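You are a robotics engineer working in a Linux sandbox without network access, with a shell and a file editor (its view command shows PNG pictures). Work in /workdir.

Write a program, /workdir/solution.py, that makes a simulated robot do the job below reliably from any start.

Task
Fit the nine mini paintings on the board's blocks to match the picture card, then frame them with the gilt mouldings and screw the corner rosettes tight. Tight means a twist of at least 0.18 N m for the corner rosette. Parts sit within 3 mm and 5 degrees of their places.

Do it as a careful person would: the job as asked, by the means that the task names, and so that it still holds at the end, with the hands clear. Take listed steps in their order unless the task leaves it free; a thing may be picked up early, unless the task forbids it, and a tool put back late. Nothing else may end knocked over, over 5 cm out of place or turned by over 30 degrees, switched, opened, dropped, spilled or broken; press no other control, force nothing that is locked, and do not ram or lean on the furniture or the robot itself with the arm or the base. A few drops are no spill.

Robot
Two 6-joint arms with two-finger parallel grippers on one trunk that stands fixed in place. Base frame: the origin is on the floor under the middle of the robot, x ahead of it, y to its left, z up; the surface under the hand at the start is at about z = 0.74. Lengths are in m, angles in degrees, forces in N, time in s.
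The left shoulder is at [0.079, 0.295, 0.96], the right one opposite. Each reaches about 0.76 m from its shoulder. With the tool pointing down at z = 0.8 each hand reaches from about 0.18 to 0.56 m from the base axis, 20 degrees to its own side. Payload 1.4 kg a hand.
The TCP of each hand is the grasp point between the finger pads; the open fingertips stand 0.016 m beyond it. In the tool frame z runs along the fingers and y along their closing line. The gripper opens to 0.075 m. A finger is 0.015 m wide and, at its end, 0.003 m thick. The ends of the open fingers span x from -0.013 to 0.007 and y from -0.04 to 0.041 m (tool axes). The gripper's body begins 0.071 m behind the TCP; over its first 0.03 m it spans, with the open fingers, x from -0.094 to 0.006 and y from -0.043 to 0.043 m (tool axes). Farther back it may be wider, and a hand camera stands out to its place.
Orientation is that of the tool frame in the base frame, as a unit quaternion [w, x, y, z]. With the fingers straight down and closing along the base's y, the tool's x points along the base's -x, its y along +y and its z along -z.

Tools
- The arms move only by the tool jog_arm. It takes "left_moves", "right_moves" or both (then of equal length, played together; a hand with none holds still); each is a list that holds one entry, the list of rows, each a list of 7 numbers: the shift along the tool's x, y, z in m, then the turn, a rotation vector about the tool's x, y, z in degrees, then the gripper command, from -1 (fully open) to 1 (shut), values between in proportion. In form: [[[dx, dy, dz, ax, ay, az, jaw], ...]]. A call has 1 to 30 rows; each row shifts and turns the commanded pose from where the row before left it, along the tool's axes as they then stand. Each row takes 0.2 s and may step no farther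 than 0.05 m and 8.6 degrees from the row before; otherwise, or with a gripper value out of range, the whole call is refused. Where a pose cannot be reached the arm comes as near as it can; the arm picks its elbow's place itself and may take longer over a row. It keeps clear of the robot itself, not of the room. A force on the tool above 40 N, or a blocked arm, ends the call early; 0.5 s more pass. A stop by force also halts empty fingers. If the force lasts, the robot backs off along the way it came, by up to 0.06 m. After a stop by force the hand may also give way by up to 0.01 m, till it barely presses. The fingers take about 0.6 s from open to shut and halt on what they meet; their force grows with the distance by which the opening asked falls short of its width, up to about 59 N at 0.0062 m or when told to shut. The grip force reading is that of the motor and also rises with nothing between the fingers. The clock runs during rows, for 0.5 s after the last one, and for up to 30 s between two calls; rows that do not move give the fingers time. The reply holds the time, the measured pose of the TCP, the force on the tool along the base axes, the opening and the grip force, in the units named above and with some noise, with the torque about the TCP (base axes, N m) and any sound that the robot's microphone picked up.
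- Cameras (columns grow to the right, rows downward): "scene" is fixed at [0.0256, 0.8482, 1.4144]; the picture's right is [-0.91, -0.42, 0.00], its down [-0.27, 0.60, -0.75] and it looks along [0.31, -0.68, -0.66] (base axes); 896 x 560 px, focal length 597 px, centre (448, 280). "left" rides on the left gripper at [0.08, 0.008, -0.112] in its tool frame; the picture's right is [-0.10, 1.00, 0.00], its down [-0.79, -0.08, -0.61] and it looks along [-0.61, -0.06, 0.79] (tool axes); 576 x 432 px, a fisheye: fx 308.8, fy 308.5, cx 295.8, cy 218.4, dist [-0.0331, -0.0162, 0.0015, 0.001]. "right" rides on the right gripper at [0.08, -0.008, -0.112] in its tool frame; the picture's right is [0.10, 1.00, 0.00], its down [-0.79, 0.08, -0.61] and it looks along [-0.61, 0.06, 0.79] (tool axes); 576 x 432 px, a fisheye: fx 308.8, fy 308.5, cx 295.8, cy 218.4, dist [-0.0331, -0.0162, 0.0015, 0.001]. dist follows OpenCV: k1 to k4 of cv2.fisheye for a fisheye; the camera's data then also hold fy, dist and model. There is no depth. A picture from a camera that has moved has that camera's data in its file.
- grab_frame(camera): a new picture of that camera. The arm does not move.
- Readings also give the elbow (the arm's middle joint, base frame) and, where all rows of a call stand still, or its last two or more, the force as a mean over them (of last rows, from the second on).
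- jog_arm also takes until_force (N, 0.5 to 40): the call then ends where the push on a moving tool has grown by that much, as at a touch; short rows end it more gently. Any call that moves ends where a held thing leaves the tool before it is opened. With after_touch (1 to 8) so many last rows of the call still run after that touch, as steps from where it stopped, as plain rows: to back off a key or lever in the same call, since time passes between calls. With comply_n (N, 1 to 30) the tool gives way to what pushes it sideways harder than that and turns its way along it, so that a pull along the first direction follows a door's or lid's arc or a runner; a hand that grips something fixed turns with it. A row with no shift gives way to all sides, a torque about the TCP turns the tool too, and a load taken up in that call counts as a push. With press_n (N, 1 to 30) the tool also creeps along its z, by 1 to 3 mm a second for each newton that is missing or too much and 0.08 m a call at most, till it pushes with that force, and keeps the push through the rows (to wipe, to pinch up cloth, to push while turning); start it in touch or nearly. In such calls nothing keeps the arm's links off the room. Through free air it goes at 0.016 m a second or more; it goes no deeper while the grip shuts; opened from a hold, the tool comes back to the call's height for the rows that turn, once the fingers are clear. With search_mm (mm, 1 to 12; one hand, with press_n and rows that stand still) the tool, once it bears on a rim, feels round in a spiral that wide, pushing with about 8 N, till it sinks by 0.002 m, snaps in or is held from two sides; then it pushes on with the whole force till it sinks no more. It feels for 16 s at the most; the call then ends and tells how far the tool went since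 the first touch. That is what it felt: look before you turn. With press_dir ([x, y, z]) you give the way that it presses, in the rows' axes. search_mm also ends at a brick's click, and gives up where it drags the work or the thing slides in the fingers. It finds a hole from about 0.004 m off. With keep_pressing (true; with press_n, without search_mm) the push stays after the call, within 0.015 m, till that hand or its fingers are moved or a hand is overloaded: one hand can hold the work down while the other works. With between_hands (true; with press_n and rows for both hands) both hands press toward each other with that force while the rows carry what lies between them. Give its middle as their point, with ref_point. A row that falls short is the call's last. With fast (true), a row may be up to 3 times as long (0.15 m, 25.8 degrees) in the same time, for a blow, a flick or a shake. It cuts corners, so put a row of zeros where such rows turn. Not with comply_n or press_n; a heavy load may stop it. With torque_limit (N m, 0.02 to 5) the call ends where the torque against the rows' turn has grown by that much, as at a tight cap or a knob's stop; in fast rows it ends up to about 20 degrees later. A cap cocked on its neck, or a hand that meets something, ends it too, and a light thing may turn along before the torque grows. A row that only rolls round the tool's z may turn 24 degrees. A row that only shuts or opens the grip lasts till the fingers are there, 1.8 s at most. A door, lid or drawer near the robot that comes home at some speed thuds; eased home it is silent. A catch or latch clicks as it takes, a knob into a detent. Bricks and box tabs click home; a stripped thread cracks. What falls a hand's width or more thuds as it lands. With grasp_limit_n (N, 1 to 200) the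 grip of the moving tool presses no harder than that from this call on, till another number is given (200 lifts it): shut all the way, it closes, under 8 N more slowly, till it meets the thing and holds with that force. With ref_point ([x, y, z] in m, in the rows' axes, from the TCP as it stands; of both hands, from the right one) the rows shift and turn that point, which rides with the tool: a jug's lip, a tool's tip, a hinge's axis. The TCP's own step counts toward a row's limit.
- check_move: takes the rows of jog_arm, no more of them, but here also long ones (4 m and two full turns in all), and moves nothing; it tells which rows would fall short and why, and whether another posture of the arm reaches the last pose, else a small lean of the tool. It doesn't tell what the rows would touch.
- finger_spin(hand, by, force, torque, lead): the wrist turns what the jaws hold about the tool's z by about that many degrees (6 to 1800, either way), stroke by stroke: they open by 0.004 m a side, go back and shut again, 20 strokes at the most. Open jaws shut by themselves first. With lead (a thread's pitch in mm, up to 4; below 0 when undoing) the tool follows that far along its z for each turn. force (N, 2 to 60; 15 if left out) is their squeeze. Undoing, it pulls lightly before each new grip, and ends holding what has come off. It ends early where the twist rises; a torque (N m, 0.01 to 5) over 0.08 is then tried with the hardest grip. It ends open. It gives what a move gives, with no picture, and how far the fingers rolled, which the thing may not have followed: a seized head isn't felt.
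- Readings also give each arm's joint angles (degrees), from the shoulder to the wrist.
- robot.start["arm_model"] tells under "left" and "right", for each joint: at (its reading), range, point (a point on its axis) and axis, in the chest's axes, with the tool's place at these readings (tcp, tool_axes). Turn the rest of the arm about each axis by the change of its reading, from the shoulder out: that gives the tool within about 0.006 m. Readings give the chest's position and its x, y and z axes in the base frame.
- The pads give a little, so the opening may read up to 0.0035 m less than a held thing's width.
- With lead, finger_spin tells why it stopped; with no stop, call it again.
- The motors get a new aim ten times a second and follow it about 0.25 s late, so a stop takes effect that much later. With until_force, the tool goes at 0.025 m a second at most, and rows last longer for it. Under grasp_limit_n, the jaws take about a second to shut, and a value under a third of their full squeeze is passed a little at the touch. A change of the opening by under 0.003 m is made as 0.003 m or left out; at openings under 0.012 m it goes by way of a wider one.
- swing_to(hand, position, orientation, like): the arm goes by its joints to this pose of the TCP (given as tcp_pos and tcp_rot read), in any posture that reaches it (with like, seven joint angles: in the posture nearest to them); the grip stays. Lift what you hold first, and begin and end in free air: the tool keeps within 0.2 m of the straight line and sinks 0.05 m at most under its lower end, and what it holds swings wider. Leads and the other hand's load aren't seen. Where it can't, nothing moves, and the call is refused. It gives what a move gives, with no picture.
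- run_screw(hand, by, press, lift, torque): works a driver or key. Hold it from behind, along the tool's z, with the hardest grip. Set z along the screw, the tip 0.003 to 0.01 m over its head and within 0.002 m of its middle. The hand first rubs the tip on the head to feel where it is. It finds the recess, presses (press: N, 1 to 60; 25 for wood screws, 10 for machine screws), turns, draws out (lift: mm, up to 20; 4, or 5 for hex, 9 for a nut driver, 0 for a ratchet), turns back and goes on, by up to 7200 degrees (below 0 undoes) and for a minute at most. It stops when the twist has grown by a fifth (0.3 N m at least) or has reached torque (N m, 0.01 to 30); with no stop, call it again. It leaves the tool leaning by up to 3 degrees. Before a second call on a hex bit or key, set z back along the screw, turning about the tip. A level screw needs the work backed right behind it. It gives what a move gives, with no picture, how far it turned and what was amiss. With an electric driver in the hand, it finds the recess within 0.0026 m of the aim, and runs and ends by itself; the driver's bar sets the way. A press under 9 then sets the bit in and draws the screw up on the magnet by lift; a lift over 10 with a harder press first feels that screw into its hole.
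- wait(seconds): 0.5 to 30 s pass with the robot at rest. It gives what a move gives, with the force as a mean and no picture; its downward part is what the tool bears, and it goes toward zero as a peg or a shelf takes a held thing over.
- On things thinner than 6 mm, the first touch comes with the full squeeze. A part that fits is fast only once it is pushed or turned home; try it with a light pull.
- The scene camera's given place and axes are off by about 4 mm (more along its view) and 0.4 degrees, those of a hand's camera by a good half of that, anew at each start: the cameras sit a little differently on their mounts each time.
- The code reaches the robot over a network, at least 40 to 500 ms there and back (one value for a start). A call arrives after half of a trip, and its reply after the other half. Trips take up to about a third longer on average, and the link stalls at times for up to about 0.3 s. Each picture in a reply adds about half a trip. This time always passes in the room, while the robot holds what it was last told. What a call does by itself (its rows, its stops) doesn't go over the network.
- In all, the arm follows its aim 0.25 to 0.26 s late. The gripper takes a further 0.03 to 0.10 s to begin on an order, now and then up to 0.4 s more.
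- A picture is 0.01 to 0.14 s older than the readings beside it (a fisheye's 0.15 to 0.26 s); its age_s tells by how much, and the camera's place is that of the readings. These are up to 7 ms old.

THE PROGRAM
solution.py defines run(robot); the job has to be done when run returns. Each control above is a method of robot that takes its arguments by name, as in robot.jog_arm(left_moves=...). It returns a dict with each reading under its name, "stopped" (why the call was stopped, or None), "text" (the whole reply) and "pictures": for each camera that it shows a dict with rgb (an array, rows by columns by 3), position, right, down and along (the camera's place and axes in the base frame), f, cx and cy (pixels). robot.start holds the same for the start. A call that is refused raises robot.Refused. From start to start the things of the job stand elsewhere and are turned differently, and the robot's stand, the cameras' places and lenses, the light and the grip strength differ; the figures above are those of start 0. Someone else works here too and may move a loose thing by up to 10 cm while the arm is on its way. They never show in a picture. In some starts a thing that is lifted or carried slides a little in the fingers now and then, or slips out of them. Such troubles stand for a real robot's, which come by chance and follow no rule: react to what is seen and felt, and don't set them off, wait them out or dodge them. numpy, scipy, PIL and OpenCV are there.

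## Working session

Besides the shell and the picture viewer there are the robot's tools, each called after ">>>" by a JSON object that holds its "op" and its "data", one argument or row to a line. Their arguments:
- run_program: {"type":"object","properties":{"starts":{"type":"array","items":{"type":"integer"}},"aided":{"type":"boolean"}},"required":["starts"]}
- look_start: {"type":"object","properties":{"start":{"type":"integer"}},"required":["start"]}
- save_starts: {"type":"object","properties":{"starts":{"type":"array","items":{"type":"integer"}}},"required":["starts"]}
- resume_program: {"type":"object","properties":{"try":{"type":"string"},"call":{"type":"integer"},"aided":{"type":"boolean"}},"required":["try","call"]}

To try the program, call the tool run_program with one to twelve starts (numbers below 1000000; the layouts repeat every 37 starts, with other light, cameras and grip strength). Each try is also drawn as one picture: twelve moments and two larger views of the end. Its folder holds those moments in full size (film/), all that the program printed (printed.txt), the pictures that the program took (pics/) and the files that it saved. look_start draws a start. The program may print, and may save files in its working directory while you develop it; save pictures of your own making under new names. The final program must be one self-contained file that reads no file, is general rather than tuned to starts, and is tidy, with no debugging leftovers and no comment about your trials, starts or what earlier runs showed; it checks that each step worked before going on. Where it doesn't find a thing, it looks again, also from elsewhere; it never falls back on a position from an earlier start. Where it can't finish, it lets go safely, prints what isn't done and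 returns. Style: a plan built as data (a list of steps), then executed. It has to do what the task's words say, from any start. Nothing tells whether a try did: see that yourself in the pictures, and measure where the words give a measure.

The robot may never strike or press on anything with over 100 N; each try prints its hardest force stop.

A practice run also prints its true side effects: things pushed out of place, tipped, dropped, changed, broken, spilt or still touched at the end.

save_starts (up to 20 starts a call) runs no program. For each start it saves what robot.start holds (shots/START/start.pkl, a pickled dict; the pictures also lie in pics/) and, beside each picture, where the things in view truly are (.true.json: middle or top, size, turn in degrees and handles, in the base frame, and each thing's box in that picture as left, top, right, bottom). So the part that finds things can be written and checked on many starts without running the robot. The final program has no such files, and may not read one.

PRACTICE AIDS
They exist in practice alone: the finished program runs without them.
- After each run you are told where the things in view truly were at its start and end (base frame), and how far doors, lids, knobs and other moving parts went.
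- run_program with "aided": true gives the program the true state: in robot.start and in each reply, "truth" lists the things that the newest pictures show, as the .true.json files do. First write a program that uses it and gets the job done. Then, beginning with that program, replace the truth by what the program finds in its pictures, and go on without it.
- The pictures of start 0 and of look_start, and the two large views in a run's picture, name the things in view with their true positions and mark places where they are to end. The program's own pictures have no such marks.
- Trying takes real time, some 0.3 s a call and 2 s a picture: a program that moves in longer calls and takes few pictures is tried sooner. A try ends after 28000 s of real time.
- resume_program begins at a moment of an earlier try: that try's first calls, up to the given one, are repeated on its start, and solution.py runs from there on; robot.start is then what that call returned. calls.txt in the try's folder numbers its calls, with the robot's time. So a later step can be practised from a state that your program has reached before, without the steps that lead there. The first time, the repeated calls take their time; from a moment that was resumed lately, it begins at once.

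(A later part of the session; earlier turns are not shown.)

```bash
cd /workdir && wc -l src/*.py && ls runs | tail -20
```

```text
   109 src/a_geometry.py
   210 src/b_arm.py
   154 src/c_shapes.py
   248 src/d_vision.py
    64 src/e_calibration.py
   326 src/f_scene.py
   176 src/g_room.py
   618 src/h_job.py
    80 src/i_plan.py
  1985 total
023_start9
024_start9
025_start9
026_start9
027_start9
028_start9
029_start9
030_start9
031_start1
031_start12
031_start2
031_start20
031_start23
031_start27
031_start32
031_start6
032_start1
032_start12
032_start23
032_start32
```

```bash
cd /workdir && cat src/a_geometry.py src/b_arm.py
```

```text
"""Fits nine mini paintings on a board as a picture card shows them, frames them with four
mouldings and screws four rosettes tight.

The hand cameras find all things by their known shapes, and views of the board calibrate the arms.
The job is a list of steps (see make_plan); each step looks again, acts and checks its result.
Lengths are in metres and angles in radians; a pose is a 4 x 4 matrix.
"""
from contextlib import suppress
from dataclasses import dataclass, replace
from functools import cached_property, partial
from itertools import groupby, product

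import cv2
import numpy as np
from numpy.linalg import inv, norm
from scipy.optimize import least_squares
from scipy.spatial.transform import Rotation

MM = 0.001
DEG = np.pi / 180
QUARTER = np.pi / 2
X, Y, Z = range(3)
TABLE = 0.74


class Setback(Exception):
    """Something did not go as planned; the step may be tried again."""


# ---------------------------------------------------------------------------------------- poses

def shift(x=0.0, y=0.0, z=0.0):
    offset = np.stack(np.broadcast_arrays(x, y, z), -1)
    pose = np.tile(np.eye(4), offset.shape[:-1] + (1, 1))
    pose[..., :3, 3] = offset
    return pose


def turn(axis, angle):
    pose = np.tile(np.eye(4), np.shape(angle) + (1, 1))
    i, j = (axis + 1) % 3, (axis + 2) % 3
    pose[..., i, i] = pose[..., j, j] = np.cos(angle)
    pose[..., j, i] = np.sin(angle)
    pose[..., i, j] = -np.sin(angle)
    return pose


def upright(x, y, z, yaw):
    return shift(x, y, z) @ turn(Z, yaw)


def stance(x, y, z, heading, tilt):
    """A hand's pose: its heading, and its tilt back toward its camera, in degrees."""
    return upright(x, y, z, np.multiply(heading, DEG)) @ turn(Y, np.multiply(tilt, -DEG))


def motion(step):
    """The pose that a shift and a rotation vector (six numbers) stand for."""
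    pose = shift(*step[:3])
    pose[:3, :3] = Rotation.from_rotvec(step[3:]).as_matrix()
    return pose


def step_of(pose):
    """The inverse of motion."""
    return np.concatenate([pose[..., :3, 3], Rotation.from_matrix(pose[..., :3, :3]).as_rotvec()], -1)


def place_of(pose):
    return pose[..., :3, 3]


def yaw_of(pose):
    return np.arctan2(pose[..., 1, 0], pose[..., 0, 0])


def lean_of(pose):
    return np.arccos(np.clip(pose[..., 2, 2], -1, 1))


def levelled(pose):
    return upright(*place_of(pose), yaw_of(pose))


def miss(pose, place):
    """How far a pose is from a place: sideways and upward, and by which angle."""
    step = step_of(inv(place) @ pose)
    return norm(step[:2]), step[2], norm(step[3:])


def apply(pose, points):
    return np.asarray(points) @ np.swapaxes(pose[..., :3, :3], -1, -2) + (
        place_of(pose) if pose.ndim == 2 else place_of(pose)[..., None, :])


def wrap(angle, period=2 * np.pi):
    return (angle + period / 2) % period - period / 2


def unit(vectors):
    return vectors / (norm(vectors, axis=-1, keepdims=True) + 1e-12)


def rigid(axes, place):
    """The pose with the given place whose axes come nearest to the given columns."""
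    left, _, right = np.linalg.svd(axes)
    pose = shift(*place)
    pose[:3, :3] = left @ right
    return pose
# ----------------------------------------------------------------------------------------- arms
# A hand's frame lies between the ends of the fingers: z runs up the fingers, y along their
# closing line and x away from the hand's camera.

SHOULDER_OUT, UPPER_ARM, FOREARM_OUT, FOREARM, WRIST = 0.02, 0.264, -0.06, 0.245, 0.074
KINK = np.arctan2(-FOREARM_OUT, FOREARM)
WRIST_TO_TCP = shift(0.044, 0, 0.1664)
TCP_TO_HAND = shift(0.0025, 0, 0.016) @ turn(Y, np.pi)
JOINT_LOW = np.array([-100, -85, 20, -84, -84, -114]) * DEG
JOINT_HIGH = np.array([100, 114, 168, 84, 84, 114]) * DEG
BACKLASH = np.array([0.145, 0.058, 0.056, 0.02, 0.07, 0.048]) * DEG
FRICTION_LAG = np.array([0.08, 0.64, 0.32, 0.12, 0.2, 0.17]) * DEG + BACKLASH
STEADY_ELBOW = 35 * DEG
FULLY_OPEN = 0.075
FLEX = 0.15 * MM  # how far the fingertips give for each newton, unseen by the motors
# How far off a calibration may be: six joints, the base's place and lean, the camera's mount.
CALIBRATION_SPREAD = np.array([3 * DEG] * 6 + [6 * MM] * 3 + [0.5 * DEG] * 2 + [1.5 * MM] * 3 + [0.3 * DEG] * 3)


def camera_pose(picture):
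    return rigid(np.array([picture[axis] for axis in ("right", "down", "along")]).T, picture["position"])


class Arm:
    """One arm: its calibrated kinematics, and moves that make up for the friction of its joints."""

    def __init__(self, robot, name):
        self.robot, self.name = robot, name
        self.side = 1 if name == "left" else -1
        self.base = shift(0.06, 0.3 * self.side, 0.96)
        self.calibration, self.frame = np.zeros(len(CALIBRATION_SPREAD)), np.eye(4)
        self.joints, self.sag = np.zeros(6), np.zeros(6)
        self.read(robot.start)
        self.aim = self.motors
        self.given_mount = inv(self.tcp_at(self.motors) @ TCP_TO_HAND) @ camera_pose(robot.start["pictures"][name])
        self.opening = FULLY_OPEN
        self.fingertips = self.held = self.load = None

    def tcp_at(self, joints):
        """Where the motors put the TCP at these joint angles."""
        q = np.moveaxis(joints, -1, 0)
        return (self.base @ turn(Z, q[0]) @ shift(SHOULDER_OUT) @ turn(Y, q[1]) @ shift(z=UPPER_ARM)
                @ turn(Y, q[2]) @ shift(FOREARM_OUT, 0, FOREARM) @ turn(Y, q[3]) @ shift(z=WRIST)
                @ turn(X, q[4]) @ turn(Z, q[5]) @ WRIST_TO_TCP)

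    def base_error(self):
        return self.frame @ self.base @ motion(np.append(self.calibration[6:11], 0)) @ inv(self.base)

    def hand_at(self, joints):
        """Where the hand truly is at these joint readings."""
        return self.base_error() @ self.tcp_at(joints + self.calibration[:6]) @ TCP_TO_HAND

    def mount(self):
        return shift(*self.calibration[11:14]) @ self.given_mount @ motion(np.r_[0, 0, 0, self.calibration[14:]])

    def solve(self, hand, limit=JOINT_LOW[2] - KINK):
        """Joint readings for hand poses, and how much reach is to spare (below 0: it falls short)."""
        wrist = inv(self.base_error() @ self.base) @ hand @ inv(WRIST_TO_TCP @ TCP_TO_HAND)
        x, y, z = np.moveaxis(place_of(wrist), -1, 0)
        swing = np.arctan2(y, x)
        axes = turn(Z, -swing) @ wrist
        pitch = np.arctan2(axes[..., 0, 2], axes[..., 2, 2]) % (2 * np.pi)
        sway = -np.arcsin(np.clip(axes[..., 1, 2], -1, 1))
        roll = np.arctan2(axes[..., 1, 0], axes[..., 1, 1])
        out = np.hypot(x, y) - SHOULDER_OUT - WRIST * np.sin(pitch)
        up = z - WRIST * np.cos(pitch)
        lower = np.hypot(FOREARM_OUT, FOREARM)
        longest = UPPER_ARM ** 2 + lower ** 2 + 2 * UPPER_ARM * lower * np.cos(limit)
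        spare = np.sqrt(np.maximum(longest - up ** 2, 0)) - out
        out = out + np.minimum(spare, 0)
        bend = np.arccos(np.clip((out ** 2 + up ** 2 - UPPER_ARM ** 2 - lower ** 2) / (2 * UPPER_ARM * lower), -1, 1))
        shoulder = np.arctan2(out, up) - np.arctan2(lower * np.sin(bend), UPPER_ARM + lower * np.cos(bend))
        joints = np.stack([swing, shoulder, bend + KINK, pitch - shoulder - bend - KINK, sway, roll], -1)
        return joints - self.calibration[:6], spare

    def reaches(self, hand, margin=0.0):
        """Whether the hand can take these poses, with some length and angle to spare."""
        joints, spare = self.solve(hand)
        room = np.minimum(joints - JOINT_LOW, JOINT_HIGH - joints)[..., [0, 1, 3, 4, 5]].min(-1)
        return (spare >= margin) & (room >= margin * 5) & (joints[..., 2] <= JOINT_HIGH[2])

    def meets_body(self, hands, points):
        """Whether these points of the hand come too near the robot's platform or the arm's own column."""
        nominal = self.tcp_at(self.solve(hands)[0]) @ TCP_TO_HAND
        x, y, z = np.moveaxis(np.concatenate([apply(nominal, points), apply(hands, points) + (0.01, 0, 0.01)], -2), -1, 0)
        return ((x < 0.176) & (abs(y) < 0.46) & (z < 0.875) | (np.hypot(x - 0.06, abs(y) - 0.3) < 0.085)).any(-1)

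    def read(self, reply):
        """Takes in a reply; the TCP's reading refines the coarser joint readings."""
        self.posture = list(reply[self.name + "_joint angles"])
        angles, sign = np.array(self.posture) * DEG, -self.side
        joints = np.array([sign * angles[0], angles[1], angles[3], angles[4],
                           sign * (angles[5] - QUARTER), sign * angles[6]])
        w, *xyz = reply[self.name + "_tcp_rot"]
        tcp = rigid(Rotation.from_quat([*xyz, w]).as_matrix(), reply[self.name + "_tcp_pos"])
        errors = step_of(inv(tcp) @ self.tcp_at(joints + np.vstack([np.zeros(6), np.eye(6) * 1e-5])))
        errors /= [0.1 * MM] * 3 + [0.06 * DEG] * 3
        slopes = np.vstack([(errors[1:] - errors[0]).T / 1e-5, np.eye(6) / (0.04 * DEG)])
        self.set_motors(joints - np.linalg.lstsq(slopes, np.append(errors[0], np.zeros(6)), rcond=None)[0])
        self.gap = reply[self.name + "_gripper_width"]
        self.force = np.array(reply[self.name + "_wrist_force"])
        self.torque = np.array(reply[self.name + "_ft_torque"])

    def read_camera(self, picture):
        """Takes in the camera's place that comes with a picture: it is newer than the last reply."""
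        hand = self.base_error() @ camera_pose(picture) @ inv(self.given_mount)
        self.set_motors(self.solve(hand, limit=0)[0] + self.calibration[:6])

    def set_motors(self, angles):
        """The joints trail their motors by the play in their gears."""
        self.motors, self.joints = angles, np.clip(self.joints, angles - BACKLASH, angles + BACKLASH)

    @property
    def hand(self):
        return self.hand_at(self.joints)

    def pause(self, seconds):
        self.read(self.robot.wait(seconds=seconds))

    def send(self, aims, **options):
        """Plays joint aims as rows of jog_arm. Returns why it stopped early, or None."""
        jaw = float(np.clip(1 - 2 * self.opening / FULLY_OPEN, -1, 1))
        for first in range(0, len(aims), 30):
            chunk = np.vstack([self.aim, aims[first:first + 30]])
            tcps = self.tcp_at(chunk)
            steps = step_of(inv(tcps[:-1]) @ tcps[1:]) / ([1] * 3 + [DEG] * 3)
            fast = norm(steps[:, :3], axis=1).max() > 0.049 or norm(steps[:, 3:], axis=1).max() > 8.5
            reply = self.robot.jog_arm(**{self.name + "_moves": [[[*row, jaw] for row in steps.tolist()]]},
                                       **options, **({"fast": True} if fast else {}))
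            self.read(reply)
            stopped = reply["stopped"] or next((key for key in reply if "out of reach" in key), None)
            self.aim = chunk[-1]
            if stopped:
                self.pause(0.5)
                self.aim = self.motors
                return stopped
        return None

    def follow(self, path, rest=1, free=True, **options):
        """Follows joint angles; each aim leads its joint by the lag that friction and weight cause.
        In free air, the lag that remains corrects the guess of what the weight does."""
        path = np.vstack([self.joints, path])
        way = np.clip((self.aim - self.joints - self.sag) / FRICTION_LAG, -1, 1)
        aims = []
        for before, joints in zip(path, path[1:]):
            way = np.clip(way + (joints - before) / (0.05 * DEG), -1, 1)
            aims.append(np.clip(joints + self.sag + way * FRICTION_LAG, JOINT_LOW - 3 * DEG, JOINT_HIGH + 3 * DEG))
            if free:
                self.joints = np.clip(self.joints, joints - 0.5 * DEG, joints + 0.5 * DEG)
        stopped = self.send(np.array(aims + aims[-1:] * rest), **options)
        if stopped:
            raise Setback(stopped)
        if free and self.joints[2] > STEADY_ELBOW:
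            lag = self.aim - self.joints
            moved = (self.joints - path[0]) * way > 0.05 * DEG
            sag = np.where(moved, (self.sag + lag - way * FRICTION_LAG) / 2, self.sag)
            self.sag = np.clip(np.clip(sag, lag - 1.3 * FRICTION_LAG, lag + 1.3 * FRICTION_LAG), -2 * DEG, 2 * DEG)

    def route(self, waypoints, stride=0.045, start=None):
        """Joint angles along straight lines through hand poses; the roll keeps within its range."""
        path = [self.joints if start is None else self.solve(start)[0]]
        for goal in waypoints:
            joints = np.array([path[-1], self.solve(goal)[0]])
            ends = self.hand_at(joints)
            angles = Rotation.from_matrix(ends[:, :3, :3]).as_euler("ZYX")
            angles[:, 0] = joints[:, 0] - joints[:, 5] + wrap(angles[:, 0] - joints[:, 0] + joints[:, 5])
            count = 1 + int(max(norm(np.diff(place_of(ends), axis=0)) / stride, norm(np.diff(angles, axis=0)) / (15 * DEG)))
            yaw, pitch, roll = np.linspace(*angles, count + 1)[1:].T
            poses = upright(*np.linspace(*place_of(ends), count + 1)[1:].T, yaw) @ turn(Y, pitch) @ turn(X, roll)
            path.extend(np.clip(self.solve(poses)[0], JOINT_LOW - DEG, JOINT_HIGH + DEG))
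        return np.array(path[1:])

    def go(self, *waypoints, stride=0.045, **options):
        self.follow(self.route(waypoints, stride), **options)

    def settle(self, goal, within, tries=3):
        """Corrects small errors until the fingertips are at the goal, within a distance or one for each axis."""
        for _ in range(tries):
            error = step_of(inv(goal) @ self.hand)
            if norm(error[:3] / within) < 1 and norm(error[3:]) < np.max(within) * 20:
                break
            self.go(goal)

    def haul(self, goal):
        """Drags something heavy over the table, hardly pressing down. Each step adds to the aim what the
        joints lack, so that the hand keeps its lean against the drag. It ends early where the grip slips."""
        gap = self.gap
        for _ in range(30):
            (x, y, _), yaw = place_of(self.hand) - place_of(goal), yaw_of(self.hand @ inv(goal))
            steps = max(np.hypot(x, y) / 0.012, abs(yaw) / (4 * DEG))
            if steps < 0.3 or self.gap < gap - 4 * MM:
                break
            x, y, yaw = np.multiply((x, y, yaw), max(1 - 1 / steps, 0))
            height = self.hand[2, 3] + (self.force[Z] - 1) * 0.7 * MM
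            near = upright(goal[0, 3] + x, goal[1, 3] + y, height, yaw) @ shift(*-place_of(goal)) @ goal
            self.send(self.aim + np.outer((0.33, 0.67, 1, 1, 1), self.solve(near)[0] - self.joints))
        self.go(self.hand, free=False)

    def grip(self, opening, **options):
        self.opening = opening
        self.send(np.array([self.aim] * 2), **options)

    def reset_aim(self):
        """Sets the aim outright: a stop or a tool of the robot moves it by an unknown amount."""
        aim = self.joints + self.sag
        tcp = self.tcp_at(aim)
        *xyz, w = Rotation.from_matrix(tcp[:3, :3]).as_quat().tolist()
        with suppress(self.robot.Refused):
            self.read(self.robot.swing_to(hand=self.name, position=place_of(tcp).tolist(), orientation=[w, *xyz], like=self.posture))
            self.aim = aim
```

```bash
cd /workdir && cat src/c_shapes.py src/d_vision.py
```

```text
# --------------------------------------------------------------------------------------- shapes
# Each thing's frame lies under its middle, with z up. A shape is a list of upright prisms.

BLUE, WOOD, DARK, BLOCK = (105, 135, 165), (175, 120, 70), (62, 52, 45), (225, 165, 100)
GOLD, RED, WHITE, PALE, GREY = (165, 120, 42), (150, 30, 35), (225, 215, 195), (170, 160, 140), (130, 135, 140)
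BOARD_HALF, BOARD_TOP, MAT_HALF, MAT_TOP = 0.127, 0.012, 0.1025, 0.0159
BLOCK_HALF, BLOCK_TOP, BLOCK_PITCH = 0.0144, 0.0228, 0.066
STUD_OUT, STUD_TOP = 0.1147, 0.0335
TILE_HALF, TILE_PITCH = 0.027, 0.071
CELLS = list(product((1, 0, -1), repeat=2))


@dataclass
class Prism:
    """An outline (counter-clockwise) between two heights, in a colour on a ground. Without a ground the
    colour is a picture, and the edges may show as any step of colour. A dark side shows its upper
    edge as well as its lower one. Heights, ground and darkness may be given side by side."""
    outline: np.ndarray
    bottom: object
    top: object
    colour: object
    ground: object
    spacing: float = 4 * MM
    dark_sides: object = False

    @cached_property
    def rim(self):
        """Points along the outline, the outward direction at each, and the number of its side."""
        points, outward, sides = [], [], []
        for side, (start, end) in enumerate(zip(self.outline, np.roll(self.outline, -1, 0))):
            count = max(1, round(norm(end - start) / self.spacing))
            inset = (count > 4) * np.linspace(0.3, -0.3, count)
            points.extend(start + (end - start) * ((np.arange(count) + 0.5 + inset) / count)[:, None])
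            outward.extend([unit(end - start) @ [[0, -1, 0], [1, 0, 0]]] * count)
            sides.extend([side] * count)
        return np.array(points), np.array(outward), np.array(sides)

    @cached_property
    def hull(self):
        points = np.vstack([self.outline, self.rim[0][::3]])
        return np.vstack([np.c_[points, np.full(len(points), z)] for z in (np.min(self.bottom), np.max(self.top))])

    def covers(self, points, margin=0.0):
        """Whether these points (x, y) lie within the outline, widened by a margin."""
        outward = unit(np.roll(self.outline, -1, 0) - self.outline) @ [[0, -1], [1, 0]]
        return (points @ outward.T < (self.outline * outward).sum(1) + margin).all(-1)

    def moved(self, pose):
        return replace(self, outline=self.outline @ pose[:2, :2].T + pose[:2, 3],
                       bottom=np.add(self.bottom, pose[2, 3]), top=np.add(self.top, pose[2, 3]))


def box(half_x, half_y=None, x=0.0, y=0.0):
    return np.array([(1, 1), (-1, 1), (-1, -1), (1, -1)]) * (half_x, half_y or half_x) + (x, y)


def disc(radius, sides):
    angles = np.arange(sides) * 2 * np.pi / sides
    return np.c_[np.cos(angles), np.sin(angles)] * radius


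def painting_shape(art):
    return [Prism(box(0.0251), 0, 0.012, art, None, 2 * MM, True)]


BOARD = [Prism(box(BOARD_HALF), 0.003, BOARD_TOP, WOOD, BLUE, 7 * MM),
         Prism(box(MAT_HALF), 0.0128, MAT_TOP, DARK, WOOD, 6 * MM),
         *(Prism(box(BLOCK_HALF, None, i * BLOCK_PITCH, j * BLOCK_PITCH), BLOCK_TOP, BLOCK_TOP, BLOCK, DARK)
           for i, j in CELLS)]
STUDS = [Prism(box(0.007, None, x, y), BOARD_TOP, STUD_TOP, GREY, WOOD) for x, y in box(STUD_OUT)]
MOULDING_SHAPE = [Prism(np.array([(126.5, 11.9), (-126.5, 11.9), (-102.7, -11.9), (102.7, -11.9)]) * MM,
                        0, (0.013, 0.0125, 0.012, 0.0125), GOLD, BLUE, 3 * MM, (False, True, False, True))]
MOULDING_ENDS = np.array([(-0.1, 0, 0), (0.1, 0, 0)])
MITRES = [replace(MOULDING_SHAPE[0], ground=(GOLD, BLUE, GOLD, BLUE), spacing=1.5 * MM, dark_sides=False)]
LAID_MOULDING = [replace(MOULDING_SHAPE[0], bottom=(-0.009, 0, MAT_TOP - BOARD_TOP, 0), ground=(BLUE, GOLD, DARK, GOLD))]
OUTER_EDGE, INNER_EDGE = ([replace(LAID_MOULDING[0], ground=ground)] for ground in ((BLUE, GOLD, GOLD, GOLD), (GOLD, GOLD, DARK, GOLD)))
ROSETTE_SHAPE = [Prism(disc(0.016, 48), 0, 0.0093, GOLD, BLUE), Prism(disc(0.0049, 16), 0.0122, 0.0126, RED, GOLD)]
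SET_ROSETTE = [replace(ROSETTE_SHAPE[0], ground=GOLD)]
GEM = [replace(ROSETTE_SHAPE[1], outline=disc(0.0049, 32))]
CARD = [Prism(box(0.1365), 0, 0, GOLD, WHITE, 10 * MM), Prism(box(0.1106), 0, 0, DARK, GOLD, 8 * MM),
        *(Prism(box(TILE_HALF, None, i * TILE_PITCH, j * TILE_PITCH), 0, 0, GREY, DARK, 8 * MM) for i, j in CELLS)]
CARD_SHEET = np.c_[box(0.215, 0.154, 0.06), np.zeros(4)]
CARD_STAND = turn(X, 60 * DEG) @ shift(0, 0.153)
FINGERTIP = np.array([(0, 38.0), (7, 35.7), (12, 42.7), (0, 40.5)]) * MM
FINGERTIPS = [Prism(outline, 0, 0, (45, 42, 40), GREY, 0.7 * MM) for outline in (FINGERTIP, FINGERTIP[::-1] * (1, -1))]
FINGERTIP_PLANE = shift(-0.0035) @ turn(Y, -QUARTER)


@dataclass(eq=False)
class Kind:
    """A kind of part: its width between the fingers, how far above its foot the fingertips hold it,
    the hand's greatest tilt when fitting it, how the hand may stand to it (degrees) and where along it,
    how the hand may roll about the fingers, and the part's turns that look different."""
    name: str
    width: float
    depth: float
    most_tilt: float
    headings: tuple
    offsets: tuple = (0,)
    rolls: tuple = (0,)
    yaws: tuple = (0,)

    @cached_property
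    def grips(self):
        """The heading, offset, roll and tilt of each grasp."""
        return np.array(list(product(self.headings, self.offsets, self.rolls, TILTS))).T

    @cached_property
    def grasps(self):
        """The hand's pose on the part in each grasp."""
        heading, offset, roll, tilt = self.grips
        return turn(Z, heading * DEG) @ stance(offset, 0, self.depth + PINCH, 0, tilt) @ upright(0, 0, -PINCH, roll * DEG)


TILTS = (-25, -15, 0, 10, 20, 30, 40, 47)
PINCH = 3 * MM
PAINTING = Kind("painting", 0.05, 3 * MM, 20, (0, 90, 180, 270), yaws=tuple(range(0, 360, 15)))
MOULDING = Kind("moulding", 0.024, 7 * MM, 30, (0, 180), (-0.055, 0, 0.055), yaws=tuple(range(0, 180, 4)))
ROSETTE = Kind("rosette", 0.032, 2.5 * MM, 10, (0,))
NUDGE = replace(MOULDING, width=0, depth=3 * MM, offsets=(0,))
FINGER = Kind("finger", 0, 1 * MM, 47, tuple(range(0, 360, 15)), rolls=(-90, 0, 90))
MIDDLE_BLOCK = replace(PAINTING, name="board", width=2 * BLOCK_HALF, depth=MAT_TOP + 2 * MM)
MIDDLE_PAINTING = replace(PAINTING, name="board", depth=MAT_TOP + 4 * MM)

BACKS = {PAINTING: [*painting_shape(np.full((9, 9, 3), WHITE, np.float32)), Prism(box(0.015), 0.012, 0.012, np.full((9, 9, 3), PALE, np.float32), None)],
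         ROSETTE: [Prism(disc(0.016, 48), 0.0033, 0.0126, GOLD, BLUE), Prism(disc(0.0028, 12), 0.0126, 0.0126, DARK, GOLD)]}

# Where the parts belong, in the board's frame; the top of the card's picture points away from the robot.
PAINTING_PLACES = [upright(row * BLOCK_PITCH, column * BLOCK_PITCH, MAT_TOP, -QUARTER) for row, column in CELLS]
MOULDING_PLACES = [turn(Z, quarters * QUARTER) @ shift(0, STUD_OUT, BOARD_TOP) for quarters in (3, 0, 2, 1)]
ROSETTE_PLACES = [shift(x, y, STUD_TOP) for x, y in box(STUD_OUT)]
SUNK, SEATED = -2 * MM, -8 * MM  # a rosette's height over its place when on its stud, and when screwed home


def finger_points(gap, side):
    """Points whose hull hides as much of a hand camera's picture as one finger does."""
    return np.array([(-0.0035, 0, 0), (0.0035, 0, 0), (-0.0035, 0.003, 0), (0.0035, 0.003, 0), (-0.003, 0.02, 0.055),
                     (0.004, 0, 0.072), (0.004, 0.033, 0.071), (0.06, 0, 0.072), (0.06, 0.025, 0.072)]
                    ) * (1, side, 1) + (0, side * gap / 2, 0)


def palm_points(gap):
    half = max(0.045, gap / 2 + 0.022)
    return np.array(list(product((0.004, 0.096), (-half, half), (0.072, 0.125))))


def hand_cloud(gap):
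    """Points all over the fingers, the gripper's body and the camera, in the hand's frame."""
    tip = np.array([(-3.5, 0, 0), (3.5, 0, 0), (-3.5, 3, 0), (3.5, 3, 0)]) * MM
    root = np.array([(4, 0, 72), (60, 0, 72), (-3, 28, 72), (75, 25, 72)]) * MM
    finger = np.vstack([tip + (root - tip) * share for share in (0, 0.07, 0.15, 0.25, 0.4, 0.6, 0.8, 1)]) + (0, gap / 2, 0)
    body = list(product((0.004, 0.05, 0.096), (-0.06, 0, 0.06), (0.072, 0.1, 0.125)))
    camera = np.vstack([np.eye(3), -np.eye(3)]) * 0.016 + (-0.0775, 0, 0.128)
    return np.vstack([finger, finger * (1, -1, 1), body, camera, [(-0.03, 0, 0.125), (0.13, 0, 0.2)]])
# --------------------------------------------------------------------------------------- vision

OPPONENT = np.array([(0.2, 0.2, 0.2), (0.7, 0, -0.7), (-0.6, 1.2, -0.6)], np.float32).T


@dataclass
class Fit:
    """A pose found in a picture, its covariance, and the number and share of edges that bear it out."""
    pose: np.ndarray
    covariance: np.ndarray
    count: int
    support: float


class View:
    """One picture of a hand camera, with the arm's state at that moment."""

    def __init__(self, arm, picture):
        self.arm, self.joints, self.lens = arm, arm.joints.copy(), picture
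        self.rgb = cv2.GaussianBlur(picture["rgb"].astype(np.float32), (0, 0), 0.6)
        rows, columns = np.indices(self.rgb.shape[:2])
        self.clear = (np.hypot((columns - picture["cx"]) / picture["f"], (rows - picture["cy"]) / picture["fy"]) < 0.93
                      ).astype(np.uint8)
        for points in (finger_points(arm.gap, 1), finger_points(arm.gap, -1), palm_points(arm.gap)):
            self.clear = self.without([apply(self.hand, points)])

    @property
    def hand(self):
        return self.arm.hand_at(self.joints)

    @property
    def camera(self):
        return self.hand @ self.arm.mount()

    def pixels(self, points):
        x, y, z = np.moveaxis(apply(inv(self.camera), points), -1, 0)
        off_axis = np.hypot(x, y) + 1e-12
        angle = np.minimum(np.arctan2(off_axis, z), 1.4)
        scale = angle * np.polyval([*self.lens["dist"][::-1], 1], angle ** 2) / off_axis
        return np.stack([self.lens["f"] * x * scale + self.lens["cx"], self.lens["fy"] * y * scale + self.lens["cy"]], -1)

    def without(self, bodies):
        """The mask of usable pixels, less those that the hulls of these sets of points cover."""
        clear = self.clear.copy()
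        for points in bodies:
            corners = points[cv2.convexHull(self.pixels(points).astype(np.float32), returnPoints=False)[:, 0]]
            border = np.linspace(corners, np.roll(corners, -1, 0), 8, axis=1).reshape(-1, 3)
            border = np.round(self.pixels(border)).astype(np.int32)
            cv2.polylines(cv2.fillPoly(clear, [border], 0), [border], True, 0, 5)
        return clear

    def shows(self, points, hands=None):
        """Whether these points are in plain sight, or would be with the hand in other poses."""
        pixels = self.pixels(points if hands is None else apply(self.hand @ inv(hands), points))
        return sample(self.clear, pixels.reshape(-1, len(points), 2)).reshape(pixels.shape[:-1]) > 0

    def steepness(self, pose):
        """The sine of the angle at which the camera looks down on a place."""
        return unit(place_of(self.camera) - place_of(pose))[2]

    def flatten(self, plane, half, grain, clear=None):
        """The picture as it falls on a plane (columns along its x, rows along its y), and where it is usable."""
        steps = [np.arange(-round(h / grain), round(h / grain) + 1) * grain for h in np.broadcast_to(half, 2)]
        x, y = np.meshgrid(*steps)
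        pixels = self.pixels(apply(plane, np.stack([x, y, 0 * x], -1)))
        return sample(self.rgb, pixels), sample(self.clear if clear is None else clear, pixels).astype(np.float32)


def sample(image, pixels):
    return cv2.remap(image, pixels.astype(np.float32), None, cv2.INTER_LINEAR)


def contrasts(rgb, usable, width):
    """Local colour contrast: it hardly depends on exposure, colour cast or shade."""
    def mean(sigma):
        return cv2.GaussianBlur(logs, (0, 0), sigma) / (cv2.GaussianBlur(usable, (0, 0), sigma)[..., None] + 1e-4)
    logs = np.log(rgb + 8) @ OPPONENT * usable[..., None]
    contrast = 5 * (mean(0.6) - mean(width))
    return contrast / np.sqrt(1 + (contrast ** 2).sum(-1, keepdims=True)) * usable[..., None]


class Pattern:
    """What a thing looks like from above, for finding it roughly anywhere on a plane."""

    def __init__(self, shape, grain, width):
        self.outline, self.grain, self.width = shape[0].outline, grain, width
        self.reach = int(norm(shape[0].outline, axis=1).max() / grain + 2 * width)
        size = 8 * self.reach + 1
        rgb, self.footprint = np.full((size, size, 3), shape[0].ground or BLUE, np.float32), np.zeros((size, size), np.float32)
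        for prism in shape:
            corners = np.round(prism.outline / grain * 4).astype(np.int32) + 4 * self.reach
            cv2.fillPoly(self.footprint, [corners], 1)
            if prism.ground:
                cv2.fillPoly(rgb, [corners], prism.colour)
            else:
                warp = cv2.getAffineTransform(np.float32(box(0.5, None, 0.5, 0.5)[:3] * (len(prism.colour) - 1)), np.float32(corners[:3]))
                cv2.warpAffine(prism.colour, warp, (size, size), rgb, borderMode=cv2.BORDER_TRANSPARENT)
        rgb = cv2.GaussianBlur(rgb, (0, 0), 1.5)[::4, ::4]
        self.footprint = cv2.dilate(self.footprint[::4, ::4], np.ones((2 * int(width) + 1,) * 2))
        self.contrasts = contrasts(rgb, np.ones_like(self.footprint), width) * self.footprint[..., None]

    def turned(self, yaw):
        warp = cv2.getRotationMatrix2D((self.reach, self.reach), -yaw / DEG, 1)
        return [cv2.warpAffine(layer, warp, self.footprint.shape) for layer in (self.contrasts, self.footprint)]


def search(view, patterns, plane, half, yaws, most=1, clear=None):
    """The best matches of each pattern on a plane: (score up to 1, pattern's index, pose on the plane)."""
    grain, reach = patterns[0].grain, patterns[0].reach
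    seen = contrasts(*view.flatten(plane, np.add(half, reach * grain), grain, clear), patterns[0].width)
    scores = np.zeros((len(patterns), len(yaws), seen.shape[0] - 2 * reach, seen.shape[1] - 2 * reach), np.float32)
    for k, yaw in enumerate(yaws):
        turned = [pattern.turned(yaw) for pattern in patterns]
        energy = cv2.matchTemplate((seen ** 2).sum(-1), turned[0][1], cv2.TM_CCORR)
        for index, (wanted, _) in enumerate(turned):
            scores[index, k] = 2 * cv2.matchTemplate(seen, wanted, cv2.TM_CCORR) / (energy + (wanted ** 2).sum())
    matches = []
    for index, score in enumerate(scores):
        best = score.max(0)
        for _ in range(most):
            row, column = np.unravel_index(best.argmax(), best.shape)
            x, y = (np.array([column, row]) - np.array(best.shape[::-1]) // 2) * grain
            pose = upright(x, y, 0, yaws[score[:, row, column].argmax()])
            matches.append((float(best[row, column]), index, plane @ pose))
            taken = 1.8 * patterns[index].outline @ pose[:2, :2].T / grain + (column, row)
            cv2.fillPoly(best, [np.round(taken).astype(np.int32)], -1)
    return sorted(matches, key=lambda match: -match[0])


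def visible_edges(shape, eye):
    """Edge points that an eye sees, their outward directions and the colour steps across them (0: any)."""
    edges = []
    for index, prism in enumerate(shape):
        points, outward, sides = prism.rim
        bottoms, tops, dark = (np.broadcast_to(value, len(prism.outline))[sides] for value in (prism.bottom, prism.top, prism.dark_sides))
        facing = ((eye[:2] - points) * outward[:, :2]).sum(1) > 0
        steps, shown = 0 * outward, sides >= 0
        if prism.ground:
            change = np.log(np.broadcast_to(np.add(prism.ground, 8), (len(prism.outline), 3))[sides] / np.add(prism.colour, 8))
            steps, shown = change - 0.7 * change.mean(1, keepdims=True), change.any(1)
            steps /= (steps * change).sum(1, keepdims=True) + 1e-9
        for heights, chosen in ((np.where(facing, bottoms, tops), shown), (tops, shown & facing & dark)):
            edges.append(np.c_[points, heights, outward, steps, [index] * len(points)][chosen])
    edges = np.vstack(edges)
    for index, prism in enumerate(shape):
        below = np.flatnonzero((edges[:, 2] < np.min(prism.top) - 0.5 * MM) & (edges[:, 9] != index) & np.less(prism.bottom, prism.top).all())
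        points = edges[below, :3]
        through = points + (eye - points) * ((np.min(prism.top) - points[:, 2:]) / (eye[2] - points[:, 2:]))
        edges = np.delete(edges, below[prism.covers(np.linspace(points, through, 4)[1:, :, :2], 1.5 * MM).any(0)], 0)
    return np.split(edges[:, :9], 3, axis=1)


class Probes:
    """The picture along short lines across the edges of a shape at a supposed pose."""

    def __init__(self, view, shape, pose, clear, length):
        points, outward, steps = visible_edges(shape, apply(inv(pose), place_of(view.camera)))
        pixels = view.pixels(apply(pose, points))
        along, out = (view.pixels(apply(pose, points + 1e-4 * way)) - pixels for way in (np.cross((0, 0, 1), outward), outward))
        across = unit(along[:, ::-1] * (1, -1))
        across *= np.sign((across * out).sum(1))[:, None]
        self.tolerance = np.hypot(1, 0.5 * MM * (across * out).sum(1) / 1e-4)
        self.offsets = np.arange(-length, length + 0.25, 0.5)
        lines = pixels[:, None] + across[:, None] * np.arange(-length - 2, length + 2.25, 0.5)[:, None]
        colours, usable = sample(view.rgb, lines) + 8, sample(clear, lines)
        usable = usable[:, 2:-6] * usable[:, 6:-2]
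        self.slopes = np.stack([((view.pixels(apply(pose @ motion(1e-6 * way), points)) - pixels) * across).sum(1) / 1e-6
                                for way in np.eye(6)], 1)
        change = np.log(colours[:, 8:] / colours[:, :-8])
        signed = steps.any(1)[:, None]
        strength = np.where(signed, 2 * (change * steps[:, None]).sum(-1), 5 * norm(change @ OPPONENT, axis=-1) - 0.2)
        self.strength = np.tanh(np.maximum(strength, 0)) * usable
        self.rise = colours[:, 6:-2] - colours[:, 2:-6]
        self.weights = np.where(signed[..., None], steps[:, None], change @ OPPONENT @ OPPONENT.T) / (colours[:, 8:] + colours[:, :-8])
        self.usable = usable[:, len(self.offsets) // 2] > 0

    def score(self, steps):
        """How well the edges would agree with the picture after each of these small motions."""
        index = np.clip(np.round(2 * (steps @ self.slopes.T - self.offsets[0])), 0, len(self.offsets) - 1).astype(int)
        return self.strength[np.arange(len(self.slopes)), index].sum(1)

    def nearest(self, window):
        """The offset of the edge nearest to each line's middle, in pixels, and its strength."""
        lines = np.arange(len(self.slopes))
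        peak = (self.strength * np.exp(-(self.offsets / window) ** 2 / 2)).argmax(1)
        rise = np.maximum((self.rise * self.weights[lines, peak][:, None]).sum(-1), 0) ** 2
        offset = self.offsets[peak]
        for _ in range(4):
            near = rise * np.exp(-((self.offsets - offset[:, None]) / 1.5) ** 2 / 2) + 1e-12
            offset = near @ self.offsets / near.sum(1)
        return offset, self.strength[lines, peak] * self.usable


def fit(view, shape, guess, spread, clear=None):
    """Fits the edges of a lying shape to a picture. Spread says how far off the guess may be:
    sideways, in height (which moves a thing along the line of sight), in lean and in yaw."""
    basis = np.diag(np.array(spread)[[0, 0, 1, 2, 2, 3]])
    sight = unit(apply(inv(guess), place_of(view.camera)))
    basis[:3, 2] = sight / max(sight[2], 0.5) * spread[1]
    return fit_within(view, shape, guess, basis, view.clear if clear is None else clear)


def fit_held(view, shape, load, slide, sink, swing):
    """Fits a shape that the fingers hold: it may have slid and sunk between them, and swung about their closing line."""
    pitch = np.arctan2(load[0, 2], load[2, 2])
    heading = np.round(yaw_of(turn(Y, -pitch) @ load) / QUARTER) * QUARTER
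    load = shift(load[0, 3], 0, load[2, 3]) @ turn(Y, pitch) @ turn(Z, heading)
    pinch = inv(load) @ shift(z=PINCH)
    axes = pinch[:3, :3]
    basis = np.block([[axes, np.cross(place_of(pinch), axes.T).T], [0 * axes, axes]])
    return fit_within(view, shape, view.hand @ load, basis * (slide, 0.4 * MM, sink, 0.4 * DEG, swing, 0.4 * DEG), view.clear)


def fit_within(view, shape, guess, basis, clear):
    """Fits a shape's edges to a picture; the basis holds the likely errors of the guess as its columns."""
    prior = inv(basis @ basis.T)
    probes, step = Probes(view, shape, guess, clear, 20), np.zeros(6)
    if probes.usable.sum() < 8:
        return Fit(guess, inv(prior), 0, 0.0)
    draws = np.vstack([np.random.default_rng(0).normal(size=(400, 6)), np.kron(np.linspace(-2, 2, 16)[:, None], np.eye(6))])
    for scale in (1, 1, 0.6, 0.4, 0.25, 0.15):
        steps = np.vstack([step, step + scale * draws @ basis.T])
        step = steps[(probes.score(steps) - 0.01 * probes.usable.sum() * ((steps @ prior) * steps).sum(1)).argmax()]
        draws = np.roll(draws, 1, axis=1)
    pose = guess @ motion(step)
    for window in (4, 3, 2, 1.5, 1.5, 1.5):
        probes = Probes(view, shape, pose, clear, 8)
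        offset, strength = probes.nearest(window)
        drift, step = step_of(inv(guess) @ pose), np.zeros(6)
        for _ in range(3):
            weights = strength ** 2 / (1 + ((offset - probes.slopes @ step) / (0.4 * window)) ** 2) ** 2
            covariance = inv(probes.slopes.T * weights @ probes.slopes + prior)
            step = covariance @ (probes.slopes.T * weights @ offset - prior @ drift)
        pose = pose @ motion(step)
    count = int(((abs(offset - probes.slopes @ step) < probes.tolerance) & (strength > 0.4)).sum())
    return Fit(pose, covariance, count, count / max(probes.usable.sum(), 1))


def likeness(view, pose, arts):
    """How like each artwork (rows) a painting's face is, turned by each number of quarters (columns)."""
    def features(rgb):
        logs = cv2.GaussianBlur(np.log(rgb[3:-3, 3:-3] + 8) @ OPPONENT, (0, 0), 1.2)[seen]
        return unit((logs - logs.mean(0)).ravel())
    face, usable = view.flatten(pose @ shift(z=0.012), 0.025, 0.05 / (len(arts[0]) - 1))
    seen = usable[3:-3, 3:-3] > 0
    if seen.mean() < 0.6:
        return np.zeros((len(arts), 4))
    return np.array([[features(np.rot90(art, -quarters)) for quarters in range(4)] for art in arts]) @ features(face)
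```

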